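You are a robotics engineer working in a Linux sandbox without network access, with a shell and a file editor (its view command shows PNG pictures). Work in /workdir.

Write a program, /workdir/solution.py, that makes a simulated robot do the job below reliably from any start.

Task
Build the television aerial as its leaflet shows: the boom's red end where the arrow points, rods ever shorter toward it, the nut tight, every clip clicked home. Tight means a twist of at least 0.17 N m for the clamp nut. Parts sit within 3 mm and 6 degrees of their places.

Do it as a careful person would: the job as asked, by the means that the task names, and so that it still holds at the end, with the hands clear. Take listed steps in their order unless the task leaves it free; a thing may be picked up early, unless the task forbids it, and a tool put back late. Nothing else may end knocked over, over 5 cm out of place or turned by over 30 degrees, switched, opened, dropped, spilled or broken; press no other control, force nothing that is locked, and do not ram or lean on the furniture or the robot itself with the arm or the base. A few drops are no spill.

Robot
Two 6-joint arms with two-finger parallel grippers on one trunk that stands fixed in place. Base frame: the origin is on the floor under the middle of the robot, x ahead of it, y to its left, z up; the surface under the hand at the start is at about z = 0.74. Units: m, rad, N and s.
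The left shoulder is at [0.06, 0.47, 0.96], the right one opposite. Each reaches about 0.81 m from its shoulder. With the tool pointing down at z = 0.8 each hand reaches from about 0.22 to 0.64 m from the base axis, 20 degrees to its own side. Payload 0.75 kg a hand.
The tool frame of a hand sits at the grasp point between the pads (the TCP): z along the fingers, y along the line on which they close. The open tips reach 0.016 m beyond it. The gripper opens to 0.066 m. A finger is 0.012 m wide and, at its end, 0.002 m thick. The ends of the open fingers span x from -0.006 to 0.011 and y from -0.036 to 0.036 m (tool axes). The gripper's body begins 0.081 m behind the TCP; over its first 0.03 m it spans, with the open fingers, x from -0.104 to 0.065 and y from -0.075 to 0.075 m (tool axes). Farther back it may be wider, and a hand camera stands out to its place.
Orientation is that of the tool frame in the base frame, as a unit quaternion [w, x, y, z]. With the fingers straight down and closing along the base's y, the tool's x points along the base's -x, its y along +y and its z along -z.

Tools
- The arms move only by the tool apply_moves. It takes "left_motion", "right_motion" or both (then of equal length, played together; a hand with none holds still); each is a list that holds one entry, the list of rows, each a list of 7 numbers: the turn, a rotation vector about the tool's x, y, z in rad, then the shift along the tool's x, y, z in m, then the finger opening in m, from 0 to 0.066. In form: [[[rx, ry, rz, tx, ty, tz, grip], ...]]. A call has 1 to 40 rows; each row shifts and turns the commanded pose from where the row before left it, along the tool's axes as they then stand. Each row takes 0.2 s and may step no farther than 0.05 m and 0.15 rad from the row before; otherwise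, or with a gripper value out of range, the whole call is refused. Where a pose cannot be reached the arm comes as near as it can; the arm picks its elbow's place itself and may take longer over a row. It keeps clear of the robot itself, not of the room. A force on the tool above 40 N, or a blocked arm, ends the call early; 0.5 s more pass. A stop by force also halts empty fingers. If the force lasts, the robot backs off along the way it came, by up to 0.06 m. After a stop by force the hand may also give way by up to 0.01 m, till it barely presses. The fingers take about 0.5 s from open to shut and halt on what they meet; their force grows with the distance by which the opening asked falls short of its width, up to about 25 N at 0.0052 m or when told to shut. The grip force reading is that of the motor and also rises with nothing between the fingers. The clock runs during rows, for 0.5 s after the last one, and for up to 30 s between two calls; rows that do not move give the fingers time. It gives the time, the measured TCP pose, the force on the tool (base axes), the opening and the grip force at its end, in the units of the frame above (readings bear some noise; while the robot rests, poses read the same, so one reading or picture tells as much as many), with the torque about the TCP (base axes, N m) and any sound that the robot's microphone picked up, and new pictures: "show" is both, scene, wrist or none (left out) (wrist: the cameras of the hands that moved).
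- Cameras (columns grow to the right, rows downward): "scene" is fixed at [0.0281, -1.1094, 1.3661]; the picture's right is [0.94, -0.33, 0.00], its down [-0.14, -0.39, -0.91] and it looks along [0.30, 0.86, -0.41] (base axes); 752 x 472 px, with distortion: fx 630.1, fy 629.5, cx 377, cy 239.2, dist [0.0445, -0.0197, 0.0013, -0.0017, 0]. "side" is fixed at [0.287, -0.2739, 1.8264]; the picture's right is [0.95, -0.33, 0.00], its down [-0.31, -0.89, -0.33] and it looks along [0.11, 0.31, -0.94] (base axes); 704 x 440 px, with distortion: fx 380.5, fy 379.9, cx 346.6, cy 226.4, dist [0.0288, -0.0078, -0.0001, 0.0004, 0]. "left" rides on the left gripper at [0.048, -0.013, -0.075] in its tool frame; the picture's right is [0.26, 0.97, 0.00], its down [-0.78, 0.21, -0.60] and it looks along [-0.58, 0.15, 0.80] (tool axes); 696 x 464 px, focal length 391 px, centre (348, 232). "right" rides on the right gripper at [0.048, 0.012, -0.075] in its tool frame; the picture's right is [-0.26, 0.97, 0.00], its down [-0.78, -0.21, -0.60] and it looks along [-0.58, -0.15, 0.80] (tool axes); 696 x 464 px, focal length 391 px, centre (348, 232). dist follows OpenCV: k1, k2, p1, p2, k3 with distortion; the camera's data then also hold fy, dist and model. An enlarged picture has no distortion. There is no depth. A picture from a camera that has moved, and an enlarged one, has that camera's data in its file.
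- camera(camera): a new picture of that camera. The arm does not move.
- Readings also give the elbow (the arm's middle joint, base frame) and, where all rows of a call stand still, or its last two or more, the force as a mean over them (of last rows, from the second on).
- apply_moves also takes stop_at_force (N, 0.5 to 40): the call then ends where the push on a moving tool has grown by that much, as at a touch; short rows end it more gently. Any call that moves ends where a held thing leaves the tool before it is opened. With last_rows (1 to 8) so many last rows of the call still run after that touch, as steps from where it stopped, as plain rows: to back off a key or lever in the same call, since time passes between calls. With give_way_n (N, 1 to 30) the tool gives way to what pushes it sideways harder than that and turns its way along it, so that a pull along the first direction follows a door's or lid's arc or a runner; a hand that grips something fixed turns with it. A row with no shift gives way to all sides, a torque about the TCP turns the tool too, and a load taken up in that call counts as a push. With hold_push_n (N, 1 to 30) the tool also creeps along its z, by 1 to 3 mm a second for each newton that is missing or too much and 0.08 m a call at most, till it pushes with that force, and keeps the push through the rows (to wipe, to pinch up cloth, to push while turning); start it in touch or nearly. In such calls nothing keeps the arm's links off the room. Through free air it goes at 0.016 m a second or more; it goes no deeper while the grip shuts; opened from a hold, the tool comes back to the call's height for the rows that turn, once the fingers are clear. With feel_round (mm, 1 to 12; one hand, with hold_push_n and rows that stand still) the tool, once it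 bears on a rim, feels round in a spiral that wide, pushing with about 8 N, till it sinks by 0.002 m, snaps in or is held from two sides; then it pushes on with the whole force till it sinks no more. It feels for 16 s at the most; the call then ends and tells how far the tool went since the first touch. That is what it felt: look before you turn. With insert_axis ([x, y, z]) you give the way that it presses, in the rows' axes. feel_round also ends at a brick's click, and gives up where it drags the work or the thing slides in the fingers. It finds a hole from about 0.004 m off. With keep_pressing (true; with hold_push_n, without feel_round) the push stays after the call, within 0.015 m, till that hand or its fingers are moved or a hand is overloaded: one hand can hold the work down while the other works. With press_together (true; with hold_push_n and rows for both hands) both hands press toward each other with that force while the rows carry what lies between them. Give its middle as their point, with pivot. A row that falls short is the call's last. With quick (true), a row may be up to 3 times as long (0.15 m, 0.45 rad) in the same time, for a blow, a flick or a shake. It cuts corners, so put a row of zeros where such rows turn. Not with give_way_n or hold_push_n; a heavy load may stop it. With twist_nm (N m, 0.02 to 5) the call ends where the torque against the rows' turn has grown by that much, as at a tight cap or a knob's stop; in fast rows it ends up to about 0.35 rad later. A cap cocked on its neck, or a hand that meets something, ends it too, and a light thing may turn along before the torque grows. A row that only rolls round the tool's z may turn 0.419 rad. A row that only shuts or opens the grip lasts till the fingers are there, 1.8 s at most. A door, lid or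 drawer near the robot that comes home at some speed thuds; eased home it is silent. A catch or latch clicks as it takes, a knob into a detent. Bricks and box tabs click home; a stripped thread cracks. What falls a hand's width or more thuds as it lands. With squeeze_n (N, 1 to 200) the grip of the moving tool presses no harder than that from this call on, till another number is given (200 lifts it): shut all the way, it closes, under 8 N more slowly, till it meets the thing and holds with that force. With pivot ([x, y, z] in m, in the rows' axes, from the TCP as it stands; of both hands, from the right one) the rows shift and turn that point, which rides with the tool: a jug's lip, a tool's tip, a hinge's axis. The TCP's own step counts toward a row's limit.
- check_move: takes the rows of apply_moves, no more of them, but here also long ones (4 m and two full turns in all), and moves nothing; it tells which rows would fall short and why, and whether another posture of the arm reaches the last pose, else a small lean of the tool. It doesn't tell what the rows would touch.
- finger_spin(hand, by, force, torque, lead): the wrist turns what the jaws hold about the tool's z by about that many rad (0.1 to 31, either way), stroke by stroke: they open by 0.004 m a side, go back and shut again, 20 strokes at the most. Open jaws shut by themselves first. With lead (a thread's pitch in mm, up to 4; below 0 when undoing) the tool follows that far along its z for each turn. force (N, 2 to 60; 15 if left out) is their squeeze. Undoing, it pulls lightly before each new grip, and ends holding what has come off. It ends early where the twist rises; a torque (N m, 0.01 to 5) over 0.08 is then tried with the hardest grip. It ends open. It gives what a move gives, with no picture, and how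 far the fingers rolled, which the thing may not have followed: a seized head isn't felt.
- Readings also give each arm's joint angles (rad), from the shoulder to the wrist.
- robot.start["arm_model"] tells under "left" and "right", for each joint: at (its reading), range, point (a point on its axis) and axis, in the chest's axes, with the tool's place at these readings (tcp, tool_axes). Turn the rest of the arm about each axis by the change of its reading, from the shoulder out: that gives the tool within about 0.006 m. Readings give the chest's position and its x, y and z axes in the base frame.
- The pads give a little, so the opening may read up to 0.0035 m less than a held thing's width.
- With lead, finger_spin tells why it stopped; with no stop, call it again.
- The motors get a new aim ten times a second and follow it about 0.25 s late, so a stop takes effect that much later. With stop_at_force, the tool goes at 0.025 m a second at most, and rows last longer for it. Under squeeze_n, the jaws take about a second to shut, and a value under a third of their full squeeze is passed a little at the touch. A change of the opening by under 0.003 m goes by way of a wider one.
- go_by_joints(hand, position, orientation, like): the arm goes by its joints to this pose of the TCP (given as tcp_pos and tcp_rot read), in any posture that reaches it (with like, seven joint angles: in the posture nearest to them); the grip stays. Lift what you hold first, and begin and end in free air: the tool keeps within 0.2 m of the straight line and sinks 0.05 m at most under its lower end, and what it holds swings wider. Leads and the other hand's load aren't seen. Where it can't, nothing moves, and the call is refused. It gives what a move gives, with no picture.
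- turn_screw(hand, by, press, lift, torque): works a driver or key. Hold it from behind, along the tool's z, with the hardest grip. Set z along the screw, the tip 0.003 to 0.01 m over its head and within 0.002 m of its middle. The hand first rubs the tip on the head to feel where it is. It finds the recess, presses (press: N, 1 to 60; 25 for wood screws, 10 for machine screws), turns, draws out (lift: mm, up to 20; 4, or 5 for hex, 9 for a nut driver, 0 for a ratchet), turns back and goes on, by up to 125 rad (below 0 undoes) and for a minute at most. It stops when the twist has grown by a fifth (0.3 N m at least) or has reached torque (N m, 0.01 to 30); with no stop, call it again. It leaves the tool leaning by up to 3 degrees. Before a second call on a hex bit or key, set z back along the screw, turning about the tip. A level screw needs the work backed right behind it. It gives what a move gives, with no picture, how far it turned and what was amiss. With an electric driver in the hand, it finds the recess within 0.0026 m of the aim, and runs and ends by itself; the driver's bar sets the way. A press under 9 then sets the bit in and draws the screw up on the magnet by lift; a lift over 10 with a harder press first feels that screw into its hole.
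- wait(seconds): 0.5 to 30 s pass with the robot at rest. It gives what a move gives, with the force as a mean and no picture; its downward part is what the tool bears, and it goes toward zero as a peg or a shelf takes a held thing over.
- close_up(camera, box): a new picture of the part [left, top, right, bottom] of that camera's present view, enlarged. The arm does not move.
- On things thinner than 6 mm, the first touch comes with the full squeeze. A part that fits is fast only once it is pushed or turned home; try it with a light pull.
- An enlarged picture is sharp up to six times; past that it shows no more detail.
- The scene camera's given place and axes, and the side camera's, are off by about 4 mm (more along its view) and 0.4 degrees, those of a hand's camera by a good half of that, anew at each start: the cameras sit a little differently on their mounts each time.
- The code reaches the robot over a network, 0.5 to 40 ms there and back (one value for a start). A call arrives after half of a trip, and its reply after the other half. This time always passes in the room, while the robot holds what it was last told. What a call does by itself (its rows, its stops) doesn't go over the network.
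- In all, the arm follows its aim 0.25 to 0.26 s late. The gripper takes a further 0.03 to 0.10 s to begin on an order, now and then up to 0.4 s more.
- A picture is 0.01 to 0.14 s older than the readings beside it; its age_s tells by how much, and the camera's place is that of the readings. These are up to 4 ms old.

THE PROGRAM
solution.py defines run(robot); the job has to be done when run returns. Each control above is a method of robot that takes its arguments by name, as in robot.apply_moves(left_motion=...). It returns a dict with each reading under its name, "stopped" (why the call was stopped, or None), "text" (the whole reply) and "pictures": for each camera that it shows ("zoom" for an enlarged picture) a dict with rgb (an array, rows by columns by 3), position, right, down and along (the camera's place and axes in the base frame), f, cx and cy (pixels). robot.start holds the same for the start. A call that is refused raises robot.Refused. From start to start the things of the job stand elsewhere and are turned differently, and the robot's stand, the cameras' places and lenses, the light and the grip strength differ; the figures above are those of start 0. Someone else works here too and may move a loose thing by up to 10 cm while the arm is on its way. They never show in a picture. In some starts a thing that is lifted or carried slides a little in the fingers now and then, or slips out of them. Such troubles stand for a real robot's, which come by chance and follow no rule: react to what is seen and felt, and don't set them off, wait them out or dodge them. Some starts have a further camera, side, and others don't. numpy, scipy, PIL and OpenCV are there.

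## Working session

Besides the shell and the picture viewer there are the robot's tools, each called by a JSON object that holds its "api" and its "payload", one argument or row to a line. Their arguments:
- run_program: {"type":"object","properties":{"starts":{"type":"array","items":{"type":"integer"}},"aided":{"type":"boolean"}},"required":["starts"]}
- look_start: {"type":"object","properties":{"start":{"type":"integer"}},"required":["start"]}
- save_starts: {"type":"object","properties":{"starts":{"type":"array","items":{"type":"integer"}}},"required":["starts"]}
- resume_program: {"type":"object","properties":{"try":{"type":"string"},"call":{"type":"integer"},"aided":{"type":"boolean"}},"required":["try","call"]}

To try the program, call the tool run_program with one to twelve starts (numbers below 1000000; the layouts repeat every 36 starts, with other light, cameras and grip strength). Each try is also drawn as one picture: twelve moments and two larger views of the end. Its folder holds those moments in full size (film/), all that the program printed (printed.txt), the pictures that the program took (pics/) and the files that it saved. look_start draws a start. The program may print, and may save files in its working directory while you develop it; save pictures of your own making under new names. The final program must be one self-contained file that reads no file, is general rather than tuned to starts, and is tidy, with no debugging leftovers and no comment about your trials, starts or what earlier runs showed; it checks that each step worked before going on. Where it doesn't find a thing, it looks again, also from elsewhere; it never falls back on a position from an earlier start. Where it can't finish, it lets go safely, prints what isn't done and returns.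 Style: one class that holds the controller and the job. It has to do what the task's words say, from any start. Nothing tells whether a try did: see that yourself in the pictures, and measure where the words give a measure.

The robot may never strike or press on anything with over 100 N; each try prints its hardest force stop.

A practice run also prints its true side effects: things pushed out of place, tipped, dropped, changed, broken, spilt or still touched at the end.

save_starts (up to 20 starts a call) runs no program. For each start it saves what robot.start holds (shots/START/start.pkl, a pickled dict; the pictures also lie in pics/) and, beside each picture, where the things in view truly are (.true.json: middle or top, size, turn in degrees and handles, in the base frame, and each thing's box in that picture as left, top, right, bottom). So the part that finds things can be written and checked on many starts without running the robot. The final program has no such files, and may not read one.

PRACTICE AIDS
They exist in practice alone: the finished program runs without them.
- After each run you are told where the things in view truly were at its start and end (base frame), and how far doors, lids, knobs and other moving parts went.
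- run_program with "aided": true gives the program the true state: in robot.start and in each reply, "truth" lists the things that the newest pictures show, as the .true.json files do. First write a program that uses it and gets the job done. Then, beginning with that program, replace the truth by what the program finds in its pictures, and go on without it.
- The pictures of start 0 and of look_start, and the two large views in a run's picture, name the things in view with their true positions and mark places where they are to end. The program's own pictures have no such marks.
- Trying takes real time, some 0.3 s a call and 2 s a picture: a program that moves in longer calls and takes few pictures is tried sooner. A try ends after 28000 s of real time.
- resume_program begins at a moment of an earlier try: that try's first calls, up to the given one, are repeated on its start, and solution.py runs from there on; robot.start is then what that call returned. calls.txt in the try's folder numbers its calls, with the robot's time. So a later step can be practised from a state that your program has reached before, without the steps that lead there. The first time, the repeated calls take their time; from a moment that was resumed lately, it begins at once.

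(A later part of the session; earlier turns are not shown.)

```bash
cd /workdir; cat src/05_shapes.py src/10_parts.py
```

```text
# ------------------------------------------------------------------ shapes

# Each paint's colour at the standard exposure, its darkest shade, its darkest when facing up, and its lightest.
PAINTS = {
    "black": ((45, 45, 45), 0.1, 0.1, 1.7), "white": ((235, 235, 230), 0.42, 0.88, 1.4),
    "metal": ((190, 188, 186), 0.42, 0.8, 1.8), "rod": ((190, 190, 190), 0.42, 0.8, 1.8),
    "brown": ((120, 80, 56), 0.4, 0.7, 1.4), "red": ((200, 56, 52), 0.35, 0.7, 1.5),
    "orange": ((215, 118, 48), 0.4, 0.7, 1.5), "yellow": ((230, 205, 66), 0.4, 0.7, 1.4),
    "green": ((60, 144, 76), 0.35, 0.7, 1.5), "blue": ((56, 94, 172), 0.35, 0.7, 1.5),
    "purple": ((130, 76, 164), 0.35, 0.7, 1.5), "grey": ((141, 142, 144), 0.4, 0.7, 1.25),
    "board": ((45, 105, 55), 0.4, 0.5, 1.6), "copper": ((190, 100, 45), 0.3, 0.3, 1.6),
    "pink": ((195, 152, 154), 0.4, 0.75, 1.4), "cream": ((190, 187, 181), 0.4, 0.85, 1.3),
    "wood": ((198, 183, 150), 0.4, 0.7, 1.4),
}
PAINT_TABLE = np.float32([np.log([*np.add(colour, 8), *shades]) for colour, *shades in PAINTS.values()])
# Highlights on the polished rods pass for edges, so these count for less.
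PAINT_TRUST = np.array([0.2 if paint == "rod" else 1 for paint in PAINTS])
GLARE = 0.4


def likeness(colours, paint, facing_up=False):
    """From 0 to 1, how well colours pass for a paint, given by its number."""
    wanted = PAINT_TABLE[paint]
    red, green, blue = np.moveaxis(np.log(colours + 8) - wanted[..., :3], -1, 0)
    shade = (red + green + blue) / 3
    hue = ((red - shade) ** 2 + (green - shade) ** 2 + (blue - shade) ** 2) / (
        0.13 + 0.45 * wanted[..., :3].std(-1)) ** 2
    beyond = np.maximum(shade - wanted[..., 5], wanted[..., 3 + facing_up] - shade).clip(0) / (0.2 - 0.13 * facing_up)
    return 1 / (1 + (0.4 * (hue + beyond ** 2)) ** 2)


def pick(record, chosen):
    return Record(**{name: values[chosen] for name, values in vars(record).items()})


def cut(starts, ends, first, second, paint, rounding):
    """Edges in short pieces: the two ends, the normals of the two faces, rounding and paint."""
    counts = (np.linalg.norm(ends - starts, axis=1) / 0.012).astype(int) + 1
    rows = np.repeat(np.c_[starts, ends, first, second], counts, axis=0)
    step = np.repeat((ends - starts) / counts[:, None], counts, axis=0)
    rows[:, :3] += step * np.concatenate([np.arange(count) for count in counts])[:, None]
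    rows[:, 3:6] = rows[:, :3] + step
    return np.c_[rows, np.full((len(rows), 2), [rounding * MM, list(PAINTS).index(paint)])]


def solid(lower, upper, paint, rounding=0.0):
    """The convex solid between two polygons. Shapes are drawn up in mm."""
    lower, upper = np.multiply(lower, MM), np.multiply(upper, MM)
    count, after = len(lower), np.roll(np.arange(len(lower)), -1)
    anchors = np.vstack([(lower + upper + lower[after] + upper[after]) / 4, lower.mean(0), upper.mean(0)])
    normals = unit(np.vstack([np.cross(upper[after] - lower, upper - lower[after])]
                             + [np.cross(end, end[after]).sum(0) for end in (lower, upper)]))
    normals *= np.sign(((anchors - anchors[count:].mean(0)) * normals).sum(1, keepdims=True))
    sides = normals[:count]
    edges = cut(np.vstack([lower, upper, lower[after]]), np.vstack([lower[after], upper[after], upper[after]]),
                np.tile(sides, (3, 1)), np.vstack([np.repeat(normals[count:], count, 0), sides[after]]),
                paint, rounding)
    return Record(edges=edges, planes=np.c_[normals, (normals * anchors).sum(1)], rounding=rounding * MM,
                  corners=np.vstack([lower, upper]))


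def prism(polygon, axis, span, paint, rounding=0.0):
    return solid(*(np.insert(np.asarray(polygon, float), axis, end, axis=1) for end in span), paint, rounding)


def both(span):
    return (-span / 2, span / 2) if np.isscalar(span) else span


def block(x, y, z, paint, rounding=0.0):
    """A box; each side is a pair of bounds or a length about zero."""
    (x0, x1), (y0, y1) = both(x), both(y)
    return prism([(x0, y0), (x1, y0), (x1, y1), (x0, y1)], 2, both(z), paint, rounding)


def circle(diameter, centre=(0, 0), count=24):
    angles = np.arange(count) * 2 * np.pi / count
    radius = diameter / 2 * (1 + (np.pi / count) ** 2 / 4)
    return np.c_[np.cos(angles), np.sin(angles)] * radius + centre


def tube(start, end, diameter, paint):
    along = unit(np.subtract(end, start))
    across = unit(np.cross(along, X if abs(along[2]) > 0.9 else Z))
    ring = circle(diameter, count=12) @ [across, np.cross(along, across)]
    return solid(start + ring, end + ring, paint)


def mark(polygon, height, paint, facing=1):
    """A hole or a print on a level face."""
    corners = np.insert(np.asarray(polygon, float), 2, height, axis=1) * MM
    normals = np.tile(Z * facing, (len(corners), 1))
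    return Record(edges=cut(corners, np.roll(corners, -1, 0), normals, normals, paint, 0), planes=None)


def moved(piece, pose):
    edges = piece.edges.copy()
    edges[:, :12] = (edges[:, :12].reshape(-1, 3) @ pose[:3, :3].T).reshape(-1, 12)
    edges[:, :6] += np.tile(pose[:3, 3], 2)
    if piece.planes is None:
        return Record(edges=edges, planes=None)
    normals = piece.planes[:, :3] @ pose[:3, :3].T
    return Record(edges=edges, planes=np.c_[normals, piece.planes[:, 3] + normals @ pose[:3, 3]],
                  rounding=piece.rounding, corners=apply(pose, piece.corners))


def shape_of(*pieces):
    """Joins solids and marks into a shape that can be drawn, looked past and bumped into."""
    solids = [piece for piece in pieces if piece.planes is not None]
    edges = np.vstack([piece.edges for piece in pieces])
    start, end, first, second = np.split(edges[:, :12], 4, axis=1)
    bend = (first * second).sum(1)
    skin = np.vstack([start, (2 * start + end) / 3, (start + 2 * end) / 3, end])
    low, high = skin.min(0), skin.max(0)
    centre = (low + high) / 2
    skin = skin[np.argsort(-np.linalg.norm(skin - centre, axis=1))]
    skin = skin[np.unique(np.round(skin / 0.003), axis=0, return_index=True)[1]]
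    return Record(
        start=start, end=end, first=first, second=second, rounding=edges[:, 12:13],
        paint=edges[:, 13].astype(int), flat=bend > 0.9999, smooth=(bend > 0.8) & (bend <= 0.9999),
        corner=(first + second) / (1 + bend[:, None]), skin=skin, centre=centre,
        low=low, high=high, radius=np.linalg.norm(skin - centre, axis=1).max(),
        planes=np.vstack([piece.planes for piece in solids]), corners=[piece.corners for piece in solids],
        give=np.concatenate([[0.0002 + piece.rounding / 2] * len(piece.planes) for piece in solids]),
        groups=np.cumsum([0] + [len(piece.planes) for piece in solids[:-1]]))


def clearance(shape, points):
    """How far each point is outside the shape; below zero, inside."""
    heights = points @ shape.planes[:, :3].T - shape.planes[:, 3]
    return np.maximum.reduceat(heights, shape.groups, axis=-1).min(-1)


def gap_between(first, second, limit=0.03):
    """The least distance between two shapes at their poses, up to a limit."""
    gap = limit
    for (shape, pose), (other, other_pose) in ((first, second), (second, first)):
        points = apply(inverse(pose) @ other_pose, other.skin)
        points = points[np.all((points > shape.low - gap) & (points < shape.high + gap), axis=1)]
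        if len(points):
            gap = min(gap, clearance(shape, points).min())
    return gap


def hides(shape, points, eye):
    """Which points the shape hides from the eye."""
    normals = shape.planes[:, :3].T.astype(np.float32)
    offsets = (shape.planes[:, 3] - shape.give).astype(np.float32)
    near = points.astype(np.float32) @ normals - offsets
    rise = eye.astype(np.float32) @ normals - offsets - near
    share = -near / np.where(rise == 0, 1e-9, rise)
    enter = np.maximum.reduceat(np.where(rise < 0, share, 0), shape.groups, axis=1)
    leave = np.minimum.reduceat(np.where(rise >= 0, share, 1), shape.groups, axis=1)
    return (enter < leave).any(1)


# --------------------------------------------------------------- the parts
# Each part is drawn upright, with its origin at the middle of its underside and x along the boom.

BOOM_HOLES = {"bracket": -191, "dipole": -137, "brown": -91.3, "red": -46.3, "nut": 0, "orange": 42,
              "yellow": 75, "green": 108, "blue": 141, "purple": 174, "grey": 207}
DIRECTOR_LENGTHS = {"red": 149, "brown": 156, "orange": 142, "yellow": 135, "green": 128, "blue": 121,
                    "purple": 114, "grey": 107}
HALF_TURNS = (0, np.pi)
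ANY_TURN = np.radians(np.arange(0, 360, 20))
TIPS = [axis * angle for axis in (X, -X, Y, -Y) for angle in (0.11, 0.22)]
# The nut slides down its stud until it is this far over the washer; from there on it is screwed.
THREAD, PITCH, STROKE = 0.0065, 0.001, 5.4
# The reading of torque at which the nut is tight, with the wrist's friction in it and some to spare.
TIGHT = 0.25


def clip_pieces(length, paint):
    """The two legs and the peg with which a part clips onto the boom."""
    legs = [prism(np.multiply([(9.4, 0), (11.55, 0), (11.55, 9.1), (7.8, 9.1), (7.8, 1.5)], (side, 1)),
                  0, both(length), paint, 0.15) for side in (-1, 1)]
    return [*legs, prism(circle(6, count=12), 2, (3, 9.1), paint)]


def rod_pieces(length, paint):
    end = length / 2
    return [block(12.05, 23.1, (9.1, 20.9), paint, 0.7), *clip_pieces(12.1, paint),
            tube((0, 5.7 - end, 15), (0, end - 5.7, 15), 5.9, "rod"),
            *[tube((0, side * (end - 5.7), 15), (0, side * end, 15), 6.4, paint) for side in (-1, 1)]]


def foot_pieces():
    wall = [(8, 59), (12, 59), (12, 66), (9.6, 66), (8, 64.4)]
    arrow = [(44.7, -4.8), (58.3, -4.8), (58.3, -12.5), (73.2, 0), (58.3, 12.5), (58.3, 4.8), (44.7, 4.8)]
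    tip = [np.c_[circle(diameter, count=12), [height] * 12] for diameter, height in ((6, 87), (4.6, 88))]
    return [block(179.4, 113.2, (3, 20.9), "black", 6), block(32, 23.7, (20.9, 59), "black", 0.5),
            *[prism(np.multiply(wall, (side, 1)), 0, both(32), "black") for side in (-1, 1)],
            prism(circle(6, count=12), 2, (59, 87), "metal"), solid(*tip, "metal"),
            prism(circle(11.2, (0, -40.1), 6), 2, (20.9, 23.4), "metal"),
            prism(circle(5.1, (0, -40.1), 12), 2, (23.4, 35.3), "metal"),
            mark(np.add(arrow, (0, -32.3)), 21.1, "red")]


def boom_pieces():
    return [block((-211, 214), 15.1, (0, 15.1), "metal", 0.1), block((214, 224), 14.6, (0.2, 14.8), "red", 0.7),
            block((-217, -211), 14.6, (0.2, 14.8), "black", 0.7),
            *[mark(circle(6.6, (x, 0), 12), height, "metal", facing)
              for x in BOOM_HOLES.values() for height, facing in ((15.1, 1), (0, -1))]]


def dipole_pieces():
    bend = [(12 * np.cos(angle), 68 + 12 * np.sin(angle), 11) for angle in np.linspace(0, np.pi, 6)]
    loop = [(12, -21, 11), (12, -80, 11), (-2, -80, 11), (-12, -71, 11), (-12, -21, 11)]
    wires = ([(12, 21, 11), *bend, (-12, 21, 11)], loop)
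    return [block(39, 42.9, (9.1, 13), "black", 0.6), *clip_pieces(27, "black"),
            *[block((side * 12.9, side * 16), 35.9, (13, 19.9), "black", 0.6) for side in (-1, 1)],
            *[block(25.8, (side * 14.9, side * 18), (13, 19.9), "black", 0.6) for side in (-1, 1)],
            *[tube(start, end, 3.9, "rod") for wire in wires for start, end in zip(wire, wire[1:])]]


def bracket_pieces():
    posts = ((14, 71), (-20, 35))
    return [block(43.8, 22.9, (9.1, 15), "black", 0.6), *clip_pieces(43.8, "black"),
            *[block((x - 7.85, x + 7.85), 14.9, (15, top), "black", 0.4) for x, top in posts],
            *[mark(circle(7.2, (x, 0), 12), top, "black") for x, top in posts]]


def balun_pieces():
    return [block(24.2, 28.2, (0, 1.5), "board", 0.1), block(12, 14, (1.5, 15.6), "black", 2),
            *[block(13, (y - 0.45, y + 0.45), (1.5, 16.1), "copper") for y in (-3, -1, 1, 3)]]


def nut_pieces():
    return [prism(circle(19.4), 2, (0, 6.3), "black"), prism(circle(21.9), 2, (6.3, 16), "black"),
            mark(circle(6.6), 16, "black"), mark(circle(6.6), 0, "black", -1)]


def grips_at(point, closing, width, around=None, depth=4.5, above=-np.inf, cost=0.0, seats=True):
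    """The ways to hold a part at a point (mm): between two faces, or anywhere around an axis.

    The fingertips reach beyond the point by the depth, but stay above a height. Some grips do not serve to seat it."""
    grips = []
    for spin in np.radians((0, 180) if around is None else np.arange(0, 360, 10 + 10 * around[2])):
        across = turn((Z if closing[2] == 0 else X) * spin if around is None else around * spin) @ closing
        first = unit(np.cross(across, Z if abs(across[2]) < 0.99 else X))
        for lean in np.radians(np.arange(0, 360, 7.5)):
            forward = turn(across * lean) @ first
            if around is None or around[2] or abs(forward @ around) < 0.6:
                axes = np.array([np.cross(across, forward), across, forward]).T
                pad = np.array([PAD_MIDDLE, 0, FINGER_END - depth * MM])
                tool = frame(np.multiply(point, MM) - axes @ pad, axes)
                tool[2, 3] += max(above * MM - lowest_of_hand(tool, 0)[0], 0)
                grips += [Record(hand=hand, tool=tool, pad=pad, width=width * MM, cost=cost, seats=seats)
                          for hand in range(len(HANDS))]
    return grips


def landmark(paint, point, size, reach=5, tries=8, on_rod=False, score=0.33):
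    """The patch of paint by which a part is spotted, how far off that may be, and how many spots to try."""
    return Record(paint=list(PAINTS).index(paint), point=np.multiply(point, MM), size=size * MM, reach=reach * MM,
                  tries=tries, on_rod=on_rod, score=score)


def part_of(name, pieces, spotted_by, grips, base=None, seat=(0, 0, 0), entry=6.5, turns=(0,), sides=(),
            slants=(), clicks=True, push=12, tips=TIPS):
    """A part: how it looks and is held, where it sits on its base, and how far it slides in to get there.

    The turns about z are those that leave it the same. The sides and slants are other ways in which it can lie,
    and the tips are tilts from which it falls upright. It is pressed home with no more than the push."""
    grips = Record(**{field: np.array([vars(grip)[field] for grip in grips]) for field in vars(grips[0])})
    return Record(name=name, pieces=pieces, shape=shape_of(*pieces), landmark=spotted_by, grips=grips, base=base,
                  seat=frame(np.multiply(seat, MM)), entry=entry * MM, turns=turns, sides=sides,
                  slants=[unit(Z + 0.55 * way) for way in slants], clicks=clicks, push=push, tips=tips,
                  pose=None, fitting=None, source=None, lost=False, shifts=0, spoiled=[], mirages=[])


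def make_fixtures():
    """The things that the parts are laid out on."""
    ribs = [block(50, (y - 5, y + 5), (8, 16), "wood") for y in (-120, 120)]
    shapes = {"pink mat": shape_of(block(327, 177, (0, 8), "pink", 1), block((-144, -104), 7, (8, 16), "pink")),
              "cream mat": shape_of(block(327, 175, (0, 8), "cream", 1)),
              "cradle": shape_of(block(50, 279.5, (0, 8), "wood", 0.5), *ribs)}
    return {name: Record(name=name, shape=shape, pose=None) for name, shape in shapes.items()}


def make_parts():
    """The parts, in the order of the leaflet."""
    def rod(name, length, paint, base, seat):
        grips = grips_at((0, 0, 17), X, 12, depth=3.5, above=13.5)
        for y in (-26, 26):
            grips += grips_at((0, y, 15), X, 6, around=Y, depth=2.5, cost=4, seats=False)
        spotted_by = landmark(paint, (0, 0, 14), 16, 7.5, 10, True, 0.36 if paint in ("grey", "white") else 0.25)
        return part_of(name, rod_pieces(length, paint), spotted_by, grips, base, seat, turns=HALF_TURNS, sides=(X, -Z))

    # The bracket hides the aerial from a camera that faces away from it.
    astride = grips_at((0, 0, 12), Y, 23)
    for grip in astride:
        grip.cost += 3 * (grip.tool[0, 0] > 0)
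    parts = [
        part_of("foot", foot_pieces(), landmark("red", (59, -32, 21), 16, tries=12, score=0.42),
                grips_at((0, 0, 50), Y, 24, depth=7) + grips_at((0, 0, 50), X, 32, depth=7)),
        part_of("knob", [prism(circle(22.1), 2, (0, 16.1), "white", 0.8)],
                landmark("white", (0, 0, 10), 22, tries=16, score=0.5), grips_at((0, 0, 7), Y, 22, around=Z, depth=4),
                "foot", (0, -40.1, 24.3), 11.5, ANY_TURN, (X,), (X,), push=14),
        part_of("boom", boom_pieces(), landmark("red", (219, 0, 8), 12, tries=12, score=0.5),
                grips_at((0, 0, 13.5), Y, 15, depth=3.5) + grips_at((0, 0, 7.5), Z, 15, depth=1, seats=False),
                "foot", (0, 0, 59.2), 29, sides=(Y,), clicks=False, push=8, tips=(0.66 * X, -0.66 * X)),
        part_of("washer", [prism(circle(12), 2, (0, 1.6), "metal"), mark(circle(6.6), 1.6, "metal")],
                landmark("metal", (0, 0, 1), 11, tries=40), grips_at((0, 0, 0.8), Y, 12, around=Z, depth=2.5),
                "foot", (0, 0, 74.3), 14, ANY_TURN, clicks=False, push=0),
        part_of("nut", nut_pieces(), landmark("black", (0, 0, 10), 22, score=0.45),
                grips_at((0, 0, 12), Y, 22, around=Z, depth=4),
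                "foot", (0, 0, 75.9 + THREAD / MM), 5.5, ANY_TURN, (X,), (X,), clicks=False, push=6),
        *[rod(paint + " director", length, paint, "boom", (BOOM_HOLES[paint], 0, 6))
          for paint, length in DIRECTOR_LENGTHS.items()],
        part_of("dipole", dipole_pieces(), landmark("black", (0, 0, 14), 40, score=0.4),
                grips_at((0, 0, 11), Y, 43, depth=4) + grips_at((0, 0, 11.5), X, 39, depth=2.5, cost=1, seats=False),
                "boom", (BOOM_HOLES["dipole"], 0, 6)),
        part_of("balun", balun_pieces(), landmark("board", (0, 0, 2), 26, reach=7.5, score=0.2),
                grips_at((0, 0, 12.5), Y, 14, depth=4) + grips_at((0, 0, 12.5), X, 13, depth=4, cost=0.5),
                "dipole", (0, 0, 13), 7, HALF_TURNS, slants=(X, Y), clicks=False, push=4),
        part_of("cover", [block(39, 42.9, (0, 20.8), "white", 0.7)],
                landmark("white", (0, 0, 14), 40, reach=7.5, score=0.5),
                grips_at((0, 0, 14), X, 39) + grips_at((0, 0, 14), Y, 43), "dipole", (0, 0, 13), 7, HALF_TURNS, (X, Y)),
        part_of("bracket", bracket_pieces(), landmark("black", (3, 0, 20), 28, reach=12.5, score=0.4),
                astride + grips_at((14, 0, 45), X, 15.7, depth=3, cost=1, seats=False),
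                "boom", (BOOM_HOLES["bracket"], 0, 6), sides=(Y, -Y, X)),
        rod("low reflector", 175, "white", "bracket", (-20, 0, 25.9)),
        rod("high reflector", 175, "white", "bracket", (14, 0, 61.9)),
    ]
    return {part.name: part for part in parts}


# ---------------------------------------------------------------- the bench

TABLE = 0.74
HOVER = 0.07
# How long the job may take, and how many tries in a row may fail.
TIME_ALLOWED, TRIES = 4000, 10
# The moment about its post that the foot bears before it tips.
TIPPING = 1.6
# How far the fingertips may be planned to reach below the bench, which they then graze.
GRAZE = 0.002
CELL = 0.002
BENCH = np.dstack(np.meshgrid(np.arange(0.2, 0.82, CELL), np.arange(-0.72, 0.72, CELL), 0, indexing="ij"))
# The heights at which things lie: the bench, the mats and their ribs. What falls may also land on the foot's plate.
FLOORS, PLATE = (0, 0.008, 0.016), 0.021
# The value of an edge map where nothing can be seen: as good as a poor edge.
BLANK = 60
# Survey stations: x and sideways distance of the spot looked at, range, yaw and lean of the tool.
SURVEY = ((0.36, 0.20, 0.33, 0.3, -0.35), (0.30, 0.16, 0.28, -0.1, -0.1), (0.34, 0.02, 0.33, 0.9, -0.3),
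          (0.41, 0.08, 0.28, 0.2, 0.0), (0.54, 0.02, 0.36, 0.6, -0.05), (0.60, 0.16, 0.33, -0.3, 0.05),
          (0.66, 0.30, 0.29, 0.3, 0.1), (0.62, 0.34, 0.32, 0.9, 0.0), (0.56, 0.44, 0.28, 1.5, 0.1),
          (0.56, 0.48, 0.32, -0.2, -0.15), (0.36, 0.50, 0.32, -1.2, -0.3), (0.30, 0.50, 0.28, 0.1, -0.1),
          (0.30, 0.38, 0.28, 1.0, -0.1), (0.40, 0.34, 0.30, -0.7, -0.25))

# Looks around a spot: how far beyond and beside it, and the yaw and lean of the tool.
CLOSE_LOOKS = ((0, 0, 0, -0.3), (0, 0.06, 0.8, -0.2), (0.05, 0, 0, 0.1), (0, -0.06, -0.8, -0.2), (-0.06, 0, 0.3, -0.5))
# Where the leaflet and the neighbour's instruments may stand, with y from the middle of this job's place.
SURROUNDINGS = shape_of(prism([(665, 0), (900, 0), (900, 260), (770, 260)], 1, (-250, 250), "white"),
                        block((550, 800), (510, 800), (0, 120), "white"))


def cells_of(points):
    """The index of the bench's cells that these points lie over."""
    cells = np.round((points[..., :2] - BENCH[0, 0, :2]) / CELL).astype(int)
    return tuple(np.moveaxis(np.clip(cells, 0, np.subtract(BENCH.shape[:2], 1)), -1, 0))


def spread_over(xs, ys, yaws):
    """Level poses at all these places and headings."""
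    turned = [turn(Z * yaw) for yaw in yaws]
    return np.array([frame((x, y, 0), axes) for x in xs for y in ys for axes in turned])


def glide(start, goals, count=9):
    """For each goal, level poses along the straight way to it."""
    shares = np.linspace(0, 1, count)[:, None]
    turns = wrap(heading(goals) - heading(start))[:, None, None] * shares * Z
    poses = np.tile(start, (len(goals), count, 1, 1))
    poses[..., :3, :3] = Rotation.from_rotvec(turns.reshape(-1, 3)).as_matrix().reshape(-1, count, 3, 3) @ start[:3, :3]
    poses[..., :2, 3] += shares * (goals[:, None, :2, 3] - start[:2, 3])
    return poses


def widened(cells, margin):
    """A map of the bench in which each cell has the greatest value within a margin."""
    size = 2 * round(margin / CELL) + 1
    return cv2.dilate(np.float32(cells), cv2.getStructuringElement(cv2.MORPH_ELLIPSE, (size, size)))
```

```bash
cd /workdir; cat src/55_fit.py src/57_find.py src/58_search.py
```

```text
    # -------------------------------------------------- fitting shapes to views

    def outline(self, shape, pose, view, spacing):
        """Points on the edges of a shape that face the camera, so many pixels apart."""
        towards = apply(inverse(pose), view.camera[:3, 3]) - (shape.start + shape.end) / 2
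        first, second = (shape.first * towards).sum(1) > 0, (shape.second * towards).sum(1) > 0
        rim = first != second
        shown = np.flatnonzero(rim | (first & second & ~shape.smooth))
        along, towards, corner = (shape.end - shape.start)[shown], towards[shown], shape.corner[shown]
        across = np.cross(along, towards) / (towards ** 2).sum(1, keepdims=True)
        lengths = np.linalg.norm(across, axis=1) * view.f
        ends = np.cumsum(lengths)
        marks = np.arange(spacing / 2, ends[-1], spacing)
        index = np.searchsorted(ends, marks)
        across = unit(across) * np.where((across * corner).sum(1, keepdims=True) < 0, -1, 1)
        bulge = np.where(rim[shown, None], across, unit(corner)) - corner
        edge, share = shown[index], (ends[index] - marks) / lengths[index]
        points = shape.start[edge] + share[:, None] * along[index] + shape.rounding[edge] * bulge[index]
        world = apply(pose, points)
        pixels = self.project(view, world)
        normals = unit((across[index] @ pose[:3, :3].T @ view.camera[:3, :3])[:, :2])
        inside = np.all((pixels > 4) & (pixels < view.size - 5), axis=1)
        inside &= np.linalg.norm(world - view.camera[:3, 3], axis=1) > 0.045
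        return pick(Record(edge=edge, share=share, points=points, world=world, pixels=pixels, normals=normals,
                           rim=rim[edge], flat=shape.flat[edge], paint=shape.paint[edge]), inside)

    def fingers(self, tool, width):
        """The shape and pose of both fingers."""
        return [(shape, tool @ frame(Y * side * width / 2)) for side, shape in FINGERS.items()]

    @staticmethod
    def hidden(view, points, bodies):
        """Which points these shapes, at their poses, hide from the camera."""
        eye, result = view.camera[:3, 3], np.zeros(len(points), bool)
        rays = unit(points - eye)
        for shape, pose in bodies:
            close = ~result & (np.linalg.norm(np.cross(rays, apply(pose, shape.centre) - eye), axis=1) < shape.radius)
            if close.any():
                back = inverse(pose)
                result[close] = hides(shape, apply(back, points[close]), apply(back, eye))
        return result

    def free_mask(self, view):
        """The part of a picture that the fingers leave free."""
        if "free" not in view.cache:
            mask = np.full(view.size[::-1], 255, np.uint8)
            for shape, pose in self.fingers(view.tool, view.width):
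                for corners in shape.corners:
                    hull = cv2.convexHull(np.int32(self.project(view, apply(pose, corners))))
                    cv2.fillConvexPoly(mask, hull, 0)
            view.cache["free"] = mask
        return view.cache["free"]

    def gain(self, view):
        """The factors that rid a picture of its colour cast and bring it to a standard exposure."""
        if "gain" not in view.cache:
            pixels = view.rgb[::4, ::4][self.free_mask(view)[::4, ::4] > 0] / view.arm.cast
            view.cache["gain"] = np.float32(np.clip(160 / np.percentile(pixels.mean(1), 70), 0.7, 1.3) / view.arm.cast)
        return view.cache["gain"]

    def colours(self, view):
        return view.rgb * self.gain(view)

    def find_edges(self, view, outline, reach):
        """Across each point of an outline: where the picture has edges, and how well each suits."""
        steps = np.arange(-reach - 4, reach + 5)
        along = outline.normals[:, ::-1] * [1.3, -1.3]
        grid = np.float32(outline.pixels[:, None] + outline.normals[:, None] * steps[:, None])
        strips = [cv2.remap(view.rgb, grid + np.float32(along * side)[:, None], None, cv2.INTER_LINEAR,
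                            borderMode=cv2.BORDER_REPLICATE) * self.gain(view) for side in (-1, 0, 1)]
        profile = sum(strips) / 3
        slope = np.sqrt(((profile[:, 2:] - profile[:, :-2]) ** 2).mean(2))
        skew = np.sqrt(((strips[2] - strips[0])[:, 4:-4] ** 2).mean(2))
        before, middle, after = slope[:, 2:-4], slope[:, 3:-3], slope[:, 4:-2]
        offsets = steps[4:-4] + (after - before) / np.maximum(2 * (2 * middle - before - after), 1e-3)
        contrast = np.maximum(middle - np.minimum(slope[:, :-6], slope[:, 6:]) - 0.5 * skew, 0) ** 2
        merit = contrast / (contrast + 0.5 * profile[:, 4:-4].mean(2) + 4) * ((middle > before) & (middle >= after))
        like = likeness(profile, outline.paint[:, None])
        inner, outer = like[:, 2:-6], like[:, 6:-2]
        suits = np.where(outline.rim[:, None], inner, np.where(
            outline.flat[:, None], np.maximum(inner, outer), np.minimum(inner, outer)))
        return np.clip(offsets, -reach - 1, reach + 1), merit * suits

    def pixel_slopes(self, view, outline, origin):
        """How far each outline point moves across its edge as the pose is nudged."""
        local = (outline.world - view.camera[:3, 3]) @ view.camera[:3, :3]
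        depth = -(outline.normals * local[:, :2]).sum(1) / local[:, 2]
        push = (np.c_[outline.normals, depth] * view.f / local[:, 2:]) @ view.camera[:3, :3].T
        return np.c_[push, np.cross(outline.world - origin, push)]

    def visible_outline(self, shape, pose, view, around, spacing=4):
        outline = self.outline(shape, pose, view, spacing)
        return pick(outline, ~self.hidden(view, outline.world, [(shape, pose), *around, *view.blockers]))

    def fit(self, shape, pose, views, weight, around=(), reaches=(9, 5, 3), slack=VIEW_SLACK):
        """The pose at which a shape's edges best meet those in the views; the weight is that of the first pose.

        Each view may differ from the common pose by its slack, and show the shape a little swollen by glare."""
        prior, own, slack = pose, np.zeros((len(views), 7)), np.r_[slack, GLARE] ** 2
        for reach in reaches:
            evidence = []
            for index, view in enumerate(views):
                outline = self.visible_outline(shape, nudged(pose, own[index, :6]), view, around, max(reach * 0.6, 3))
                if len(outline.edge) > 2:
                    slopes = np.c_[self.pixel_slopes(view, outline, pose[:3, 3]), outline.rim]
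                    offsets, merit = self.find_edges(view, outline, reach)
                    evidence.append((index, outline, slopes, offsets + slopes[:, :6] @ own[index, :6, None], merit))
            step, total = np.zeros(7), weight
            for share in (0.7, 0.55, 0.4, 0.3, 0.25):
                width, total, pull, each = max(share * reach, 0.8), weight, weight @ difference(prior, pose), []
                for index, outline, slopes, offsets, merit in evidence:
                    votes = merit * np.exp(-0.5 * ((offsets - (slopes @ (step + own[index]))[:, None]) / width) ** 2)
                    weighted = slopes.T * PAINT_TRUST[outline.paint] / (votes.sum(1) + 0.15) / (0.8 + width) ** 2
                    stiffness, force = weighted * votes.sum(1) @ slopes, weighted @ (votes * offsets).sum(1)
                    soften = np.linalg.inv(np.eye(7) + stiffness * slack)
                    each.append((index, soften @ stiffness, soften @ force))
                    total, pull = total + each[-1][1][:6, :6], pull + each[-1][2][:6]
                step[:6] = np.linalg.solve(total, pull)
                for index, stiffness, force in each:
                    own[index] = slack * (force - stiffness @ step)
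            pose = nudged(pose, step[:6])
        met, shown = np.zeros((2, len(views)))
        for index, outline, slopes, offsets, merit in evidence:
            best = (merit * np.exp(-0.5 * (offsets - (slopes @ (step + own[index]))[:, None]) ** 2)).max(1)
            worth = np.where(outline.rim | outline.flat, 1, 0.4) * np.sqrt(PAINT_TRUST[outline.paint])
            met[index], shown[index] = best @ worth, worth.sum()
        return Record(pose=pose, weight=total, seen=[nudged(pose, step[:6]) for step in own], met=met, shown=shown,
                      score=met.sum() / (shown.sum() + 8))

    # ---------------------------------------------------------- finding parts

    def plan_view(self, views, height):
        """The views merged into one picture of the bench from above, sharp at this height, and one of their edges."""
        total, count = np.zeros((*BENCH.shape[:2], 4), np.float32), np.zeros(BENCH.shape[:2], np.float32)
        for view in views:
            pixels = np.float32(self.project(view, BENCH + Z * height))
            inside = cv2.erode(self.free_mask(view), np.ones((7, 7)), borderValue=0)
            weight = cv2.remap(cv2.blur(inside, (15, 15)) * (inside > 0), pixels, None, cv2.INTER_LINEAR) / 255
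            weight = np.float32(weight / ((BENCH + Z * height - view.camera[:3, 3]) ** 2).sum(2) ** 2)
            layers = np.dstack([self.colours(view), cv2.blur(self.edges(view).max(0), (3, 3))])
            total += weight[..., None] * cv2.remap(layers, pixels, None, cv2.INTER_LINEAR)
            count += weight
        total /= np.maximum(count, 1e-3)[..., None]
        edges = total[..., 3] / 255
        return Record(picture=total[..., :3].copy(), edges=edges, known=count > 1, threaded=self.threaded(edges))

    @staticmethod
    def threaded(edges):
        """How much each place looks like a plain block with a rod coming out on both sides."""
        def along(first, last, aside=0):
            kernel = np.zeros((53, 53), np.float32)
            cv2.line(kernel, *(np.int32(26.5 + axes @ [length, aside]) for length in (first, last)), 1)
            return cv2.filter2D(edges, -1, kernel / kernel.sum())

        best = np.zeros_like(edges)
        for angle in np.linspace(0, np.pi, 30, endpoint=False):
            axes = turn(Z * angle)[:2, :2]
            around = np.maximum(along(-3, 3), (along(-24, 24, 6) + along(-24, 24, -6)) / 2)
            best = np.maximum(best, np.minimum(along(8, 24), along(-8, -24)) - around)
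        return best

    @staticmethod
    def spots(mark, plans, allowed):
        """Places where the paint of a landmark stands out, the most striking first."""
        size, best = mark.size / CELL, np.zeros(BENCH.shape[:2], np.float32)
        for plan in plans:
            like = likeness(plan.picture, mark.paint, True) * plan.known
            blurred = cv2.GaussianBlur(np.log(plan.picture + 20), None, size / 3)
            xx, yy, xy = (cv2.Sobel(blurred, -1, *order) * size ** 2 / 4 for order in ((2, 0), (0, 2), (1, 1)))
            blob = np.sqrt(np.maximum((xx * yy - xy ** 2).sum(2), 0)).clip(0, 0.6)
            inner, outer = (cv2.GaussianBlur(like, None, size * share) for share in (0.3, 0.9))
            striking = np.maximum(inner - outer, 0) + inner * blob
            if mark.on_rod:
                striking = striking / 4 + inner * cv2.GaussianBlur(plan.threaded, None, 1) * 4
            best = np.maximum(best, striking)
        best *= allowed
        peaks = np.argwhere((best == cv2.dilate(best, np.ones((9, 9)))) & (best > 0.05))
        return BENCH[tuple(peaks[np.argsort(-best[tuple(peaks.T)])].T)]

    def edges(self, view):
        """For each of eight directions, how much each pixel is on an edge that faces that way."""
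        if "edges" not in view.cache:
            image = cv2.GaussianBlur(self.colours(view), None, 0.7)
            across, down = (cv2.Sobel(image, -1, *order) / 4 for order in ((1, 0), (0, 1)))
            a, b, c = ((first * second).mean(2) for first, second in ((across, across), (down, down), (across, down)))
            strength = np.hypot(a - b, 2 * c)
            merit = strength / (strength + image.mean(2) + 20)
            angle = np.arctan2(2 * c, a - b)
            view.cache["edges"] = np.uint8([255 * merit * np.maximum(np.cos(angle - step * np.pi / 4), 0) ** 2
                                            for step in range(8)])
        return view.cache["edges"]

    def edge_maps(self, view, paint):
        """For each direction, how near each pixel is to an edge of this paint."""
        if paint not in view.cache:
            like = cv2.dilate(likeness(self.colours(view), paint), np.ones((3, 3)))
            maps = [cv2.blur(cv2.dilate(np.uint8(edges * like), np.ones((3, 3))), (3, 3)) for edges in self.edges(view)]
            view.cache[paint] = np.where(self.free_mask(view), maps, BLANK).astype(np.uint8)
        return view.cache[paint]

    def scan(self, shape, poses, shifts, views):
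        """How well the silhouette of a shape meets edges, at each of these poses with each of these shifts."""
        along = shape.end - shape.start
        lengths = np.linalg.norm(along, axis=1) * np.sqrt(PAINT_TRUST[shape.paint])
        edges = np.flatnonzero(lengths > 0.0012)
        middles, scores = (shape.start + shape.end)[edges] / 2, np.zeros((len(poses), len(shifts)))
        axes, places = poses[:, :3, :3], poses[:, :3, 3]
        for view in views:
            eyes = np.einsum("nji,nj->ni", axes, view.camera[:3, 3] - places)
            first, second = (eyes @ normals[edges].T > (normals[edges] * middles).sum(1)
                             for normals in (shape.first, shape.second))
            which, edge = np.nonzero((first != second) | (first & shape.flat[edges]))
            points = np.einsum("nij,nj->ni", axes[which], middles[edge]) + places[which]
            pixels = self.project(view, points)
            run = self.project(view, points + np.einsum("nij,nj->ni", axes[which], along[edges[edge]]) * 0.1) - pixels
            weights = np.linalg.norm(run, axis=1) * 10 * np.sqrt(PAINT_TRUST[shape.paint[edges[edge]]])
            direction = np.round(np.arctan2(run[:, 0], -run[:, 1]) * 8 / np.pi).astype(int) % 8
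            middle = np.median(points, axis=0)
            offsets = np.round(self.project(view, middle + shifts) - self.project(view, middle)).astype(int)
            inside = np.all((pixels + offsets.min(0) > 0) & (pixels + offsets.max(0) < view.size - 1), axis=1)
            width, height = view.size
            index = (direction * height + np.round(pixels[:, 1]).astype(int)) * width + np.round(pixels[:, 0]).astype(int)
            for paint in np.unique(shape.paint):
                chosen = np.flatnonzero(inside & (shape.paint[edges[edge]] == paint))
                values = self.edge_maps(view, paint).ravel()[index[chosen, None] + offsets @ [1, width]]
                totals = csr_matrix((weights[chosen], (which[chosen], np.arange(len(chosen)))), (len(poses), len(chosen)))
                scores += totals @ (values - np.float32(BLANK))
        return scores / 255

    def best_views(self, views, point, count=4):
        """The views that show a point most clearly."""
        def worth(view):
            around = self.project(view, point + 0.015 * np.array([X, Y, -X, -Y, 0 * Z]))
            free = cv2.remap(self.free_mask(view), np.float32(around)[None], None, cv2.INTER_NEAREST).mean() / 255
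            return free ** 2 / np.linalg.norm(point - view.camera[:3, 3]) * (free > 0.5)

        return [view for view in sorted(views, key=worth, reverse=True)[:count] if worth(view)]

    def guesses(self, part, shape, spot, scene):
        """The likeliest poses of a part with its landmark near a spot, for each way that it can lie, with scores."""
        step = min(0.005 / np.linalg.norm(shape.skin[:, :2] - part.landmark.point[:2], axis=1).max(), 0.2)
        reach = np.arange(-part.landmark.reach, part.landmark.reach + 0.001, 0.0025)
        shifts = np.array([(x, y, z) for x in reach for y in reach for z in scene.floors])
        views, found = self.best_views(scene.views, spot + Z * (self.table + 0.015), 3), []
        for up in (up for up in (Z, *part.sides, *part.slants) if up[2] >= 0 or part.lost):
            resting, poses = turn(upright(up)), []
            level = self.table - (shape.skin @ resting[2]).min()
            span = 2 * np.pi / len(part.turns) if abs(up[2]) == 1 else 2 * np.pi
            for angle in np.linspace(0, span, int(span / step) + 1, endpoint=False):
                axes = turn(Z * angle) @ resting
                poses.append(frame((spot - axes @ part.landmark.point) * [1, 1, 0] + Z * level, axes))
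            scores = self.scan(shape, np.array(poses), shifts, views)
            found += self.distinct([(row.max(), shifted(pose, shifts[row.argmax()]))
                                    for pose, row in zip(poses, scores)], 2)
        return found

    @staticmethod
    def distinct(guesses, count):
        """The best few of these scored poses that differ from each other."""
        found = []
        for score, pose in sorted(guesses, key=lambda guess: -guess[0]):
            if all(np.linalg.norm(difference(pose, other) / np.repeat([0.008, 0.3], 3)) > 1 for _, other in found):
                found.append((score, pose))
                if len(found) == count:
                    break
        return found

    @staticmethod
    def lying_weight(part, pose, shift, lean, yaw):
        """The weight of the pose of a part that lies on the bench. The boom lies flat on its long faces."""
        weight = weight_of(shift, [lean, lean, yaw])
        weight[3:, 3:] += (part.name == "boom") * np.outer(pose[:3, 0], pose[:3, 0]) / 0.005 ** 2
        return weight

    def refine(self, part, shape, pose, views):
        """Fits a guess, lying level or aslant, and says how much of the pictures that explains."""
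        around, results = self.bodies(*self.family(part)), []
        views = views if shape.radius > 0.1 else self.best_views(views, apply(pose, shape.centre), 5)
        for lean, reaches in ((0.15, (8, 6, 4, 3)), (0.004, (6, 4, 3)))[:1 + (np.linalg.norm(lean_of(pose)) < 0.01)]:
            found = self.fit(shape, pose, views, self.lying_weight(part, pose, 0.004, lean, 0.15), around, reaches)
            found.merit = (1.1 if lean < 0.1 else 1) * (found.met.sum() - 0.2 * found.shown.sum())
            results.append(found)
        return max(results, key=lambda found: found.merit)

    def scene_of(self, views, floors=FLOORS):
        """Views, the heights at which things may lie in them, and their plan views at such heights."""
        plans = [self.plan_view(views, self.table + floor + 0.009) for floor in floors]
        return Record(views=views, floors=floors, plans=plans)

    def has_its_colour(self, part, pose, views):
        """Whether the block of a rod has its own colour, rather than that of another rod."""
        point = apply(pose, part.landmark.point)
        paints = [other.landmark.paint for other in self.parts.values() if other.landmark.on_rod]
        patches = [cv2.getRectSubPix(view.rgb, (5, 5), self.project(view, point).tolist()) * self.gain(view)
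                   for view in self.best_views(views, point)]
        votes = likeness(np.reshape(patches, (-1, 1, 3)), paints).sum(0)
        return paints[votes.argmax()] == part.landmark.paint

    def right_way_up(self, part, pose):
        """The boom looks the same upside down. On its side, it has tumbled off its cradle with its top ahead."""
        if part.name != "boom" or tilt(pose) < 0.8:
            return pose
        lay_on_side = part.pose is not None and tilt(part.pose) > 0.8
        ahead = part.pose[:3, 2] if lay_on_side else (pose - self.fixtures["cradle"].pose)[:3, 3]
        return pose if pose[:3, 2] @ ahead > 0 else pose @ frame(Z * part.shape.high[2], turn(X * np.pi))

    def find(self, part, scene, allowed, seeds=(), effort=1):
        """Looks for a part in the allowed cells and at the seeds, notes its pose and says whether it is there."""
        shape, allowed = self.whole_shape(part), np.uint8(allowed)
        for view in scene.views:
            view.cache = {key: kept for key, kept in view.cache.items() if isinstance(key, str) or key in shape.paint}
        for other in self.parts.values():
            if other.pose is not None and other.name not in [member.name for member in self.family(part)]:
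                points = apply(other.pose, other.shape.skin)
                is_floor = other.base is None and PLATE in scene.floors
                allowed[cells_of(points[points[:, 2] > self.table + PLATE + 0.005] if is_floor else points)] = 0
        for mirage in part.mirages:
            allowed[np.linalg.norm((BENCH - mirage)[..., :2], axis=2) < 0.02] = 0
        spots = self.spots(part.landmark, scene.plans, cv2.erode(allowed, np.ones((3, 3))))
        guesses = [guess for spot in (*seeds, *spots[:part.landmark.tries * effort])
                   for guess in self.guesses(part, shape, spot * [1, 1, 0], scene)
                   if not part.landmark.on_rod or self.has_its_colour(part, guess[1], scene.views)]
        guesses = self.distinct(guesses, 8 + 4 * effort)
        results = [self.refine(part, shape, pose, scene.views) for score, pose in guesses if score > 0.4 * guesses[0][0]]
        self.found = (spots, guesses, results)  #DEV
        others = [apply(pose, other.centre) for other, pose in self.bodies(*self.family(part), *self.fixtures.values())]
        best = max((found for found in results if found.score > part.landmark.score and all(
            np.linalg.norm(apply(found.pose, part.shape.centre) - centre) > 0.01 for centre in others)),
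            key=lambda found: found.merit, default=None)
        if best:
            self.note('find', part, best, np.zeros(1))  #DEV
            self.put(part, self.right_way_up(part, best.pose))
            part.lost = False
        return best is not None

    def find_fixture(self, fixture, scene):
        """Finds a board by its paint and its outline."""
        plan, shape, guesses = scene.plans[0], fixture.shape, []
        logs = np.log(plan.picture + 8) - PAINT_TABLE[shape.paint[0], :3]
        like = np.exp(-(logs.mean(2) / 0.35) ** 2 - (logs.std(2) / 0.05) ** 2) * plan.known
        for angle in np.radians(np.arange(-20, 20.5)):
            inside, outline = np.zeros((2, 201, 201), np.float32)
            corners = shape.high * [(1, 1, 0), (-1, 1, 0), (-1, -1, 0), (1, -1, 0)] @ turn(Z * angle).T
            corners = np.int32(corners[:, 1::-1] / CELL + 100.5)
            cv2.fillConvexPoly(inside, corners, 1)
            cv2.polylines(outline, [corners], True, 1, 2)
            response = (cv2.filter2D(like, -1, inside) * cv2.filter2D(plan.edges.clip(0, 0.3), -1, outline)
                        * (BENCH[..., 0] < 0.6))
            place = BENCH[np.unravel_index(response.argmax(), response.shape)]
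            guesses.append((response.max(), frame(place + Z * self.table, turn(Z * angle))))
        found = self.fit(shape, max(guesses, key=lambda guess: guess[0])[1], scene.views,
                         weight_of([0.006, 0.006, 0.002], [0.004, 0.004, 0.03]), self.bodies(fixture), (12, 8, 5, 3))
        self.note('fixture', fixture, found, np.zeros(1))  #DEV
        self.found = found  #DEV
        if found.score > 0.35:
            fixture.pose = frame([*found.pose[:2, 3], self.table], turn(Z * heading(found.pose)))

    def zone(self):
        """The cells of the bench that belong to this job, up to the leaflet."""
        x, y = BENCH[..., 0], np.abs(BENCH[..., 1] - self.station)
        return (y < 0.49) & (x < np.where(y < 0.23, 0.68, 0.78))

    def find_bench(self, scene):
        """Finds the foot, and with it the height of the bench, and the fixtures; says whether all are there."""
        foot, fixtures = self.parts["foot"], self.fixtures
        if foot.pose is None and not any(self.find(foot, scene, self.zone(), effort=effort) for effort in (1, 4)):
            return False
        self.table = foot.pose[2, 3]
        for fixture in fixtures.values():
            if fixture.pose is None:
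                self.find_fixture(fixture, scene)
        if any(fixture.pose is None for fixture in fixtures.values()):
            return False
        self.station = (fixtures["pink mat"].pose[1, 3] + fixtures["cream mat"].pose[1, 3]) / 2
        return True

    def find_parts(self, scene):
        """Looks for each part that is missing: first on its own side of the bench, then all over."""
        bar = apply(self.fixtures["pink mat"].pose, [-0.124, 0, 0])
        missing = [part for part in self.parts.values() if part.pose is None]
        for part in sorted(missing, key=lambda part: (part.landmark.on_rod, -part.shape.radius)):
            side = 0 if part.name == "boom" else 1 if "director" in part.name else -1
            usual = self.zone() & (side * (BENCH[..., 1] - self.station) > -0.13) & (part.name != "washer")
            if not self.find(part, scene, usual, [bar] * (part.name == "washer")):
                self.find(part, scene, self.zone(), effort=4)
        washer, mat = self.parts["washer"], self.fixtures["pink mat"]
        if washer.pose is not None and np.linalg.norm((washer.pose[:3, 3] - bar)[:2]) < 0.005:
            mat.pose = shifted(mat.pose, (washer.pose[:3, 3] - bar) * [1, 1, 0])

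    def look_over(self):
        """Calibrates the arms and finds everything, looking again from elsewhere for what is missing."""
        views = self.survey()
        self.calibrate(views)
        for turned in (0.7, -0.5, None):
            scene = self.scene_of(views)
            if self.find_bench(scene):
                self.find_parts(scene)
                if turned is None or all(part.pose is not None for part in self.parts.values()):
                    return
            if turned is not None:
                views = self.survey(0.0, turned)
        raise RuntimeError("the foot, the mats and the cradle are not all to be seen")

    def look_around(self, point, ways):
        """Views of the places around a point, with the hand that is nearer to it."""
        arm = min(self.arms.values(), key=lambda arm: np.linalg.norm(arm.shoulder - point))
        facing, views = np.arctan2(*(point - arm.shoulder)[1::-1]), []
        for ahead, aside, yaw, lean in ways:
            target = (point + turn(Z * facing) @ [ahead, aside, 0]) * [1, 1, 0] + Z * self.table
            goal = self.viewpoint(arm, target, 0.27, facing + yaw, lean)
            goal = shifted(goal, Z * max(self.top() + 0.05 - goal[2, 3], 0))
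            self.travel(arm, goal, OPEN, show="wrist")
            views.append(self.latest_view(arm))
        return views

    def search(self, part):
        """Looks for a part around where it was last, then over the whole bench."""
        floors = (*FLOORS, PLATE) if part.base else FLOORS[:1]
        self.sited &= part.base is not None
        if part.pose is not None:
            last, seat = apply(part.pose, part.landmark.point), self.home(part, self.parts["foot"].pose)
            views = self.look_around(last, CLOSE_LOOKS)
            if part.fitting is not None and self.sits_home(part, views):
                part.lost = False
                return
            part.fitting, self.tight = None, self.tight and part.name != "nut"
            was_at_seat = part.base is not None and bool(np.linalg.norm((part.pose - seat)[:3, 3]) < 0.05)
            scene = self.scene_of(views, (*floors, *[seat[2, 3] - self.table] * was_at_seat))
            near = np.linalg.norm((BENCH - last)[..., :2], axis=2) < 0.13 + part.shape.radius
            if self.find(part, scene, near & self.zone(), [last], effort=2):
                return
            part.mirages.append(last)
        for turned in (0.3, -0.5):
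            for arm in self.arms.values():
                self.park(arm)
            scene = self.scene_of(self.survey(max(self.top() - self.table - 0.08, 0), turned), floors)
            if self.find(part, scene, self.zone(), effort=4):
                return
            part.mirages.clear()
        raise RuntimeError(f"the {part.name} is nowhere to be seen")
```

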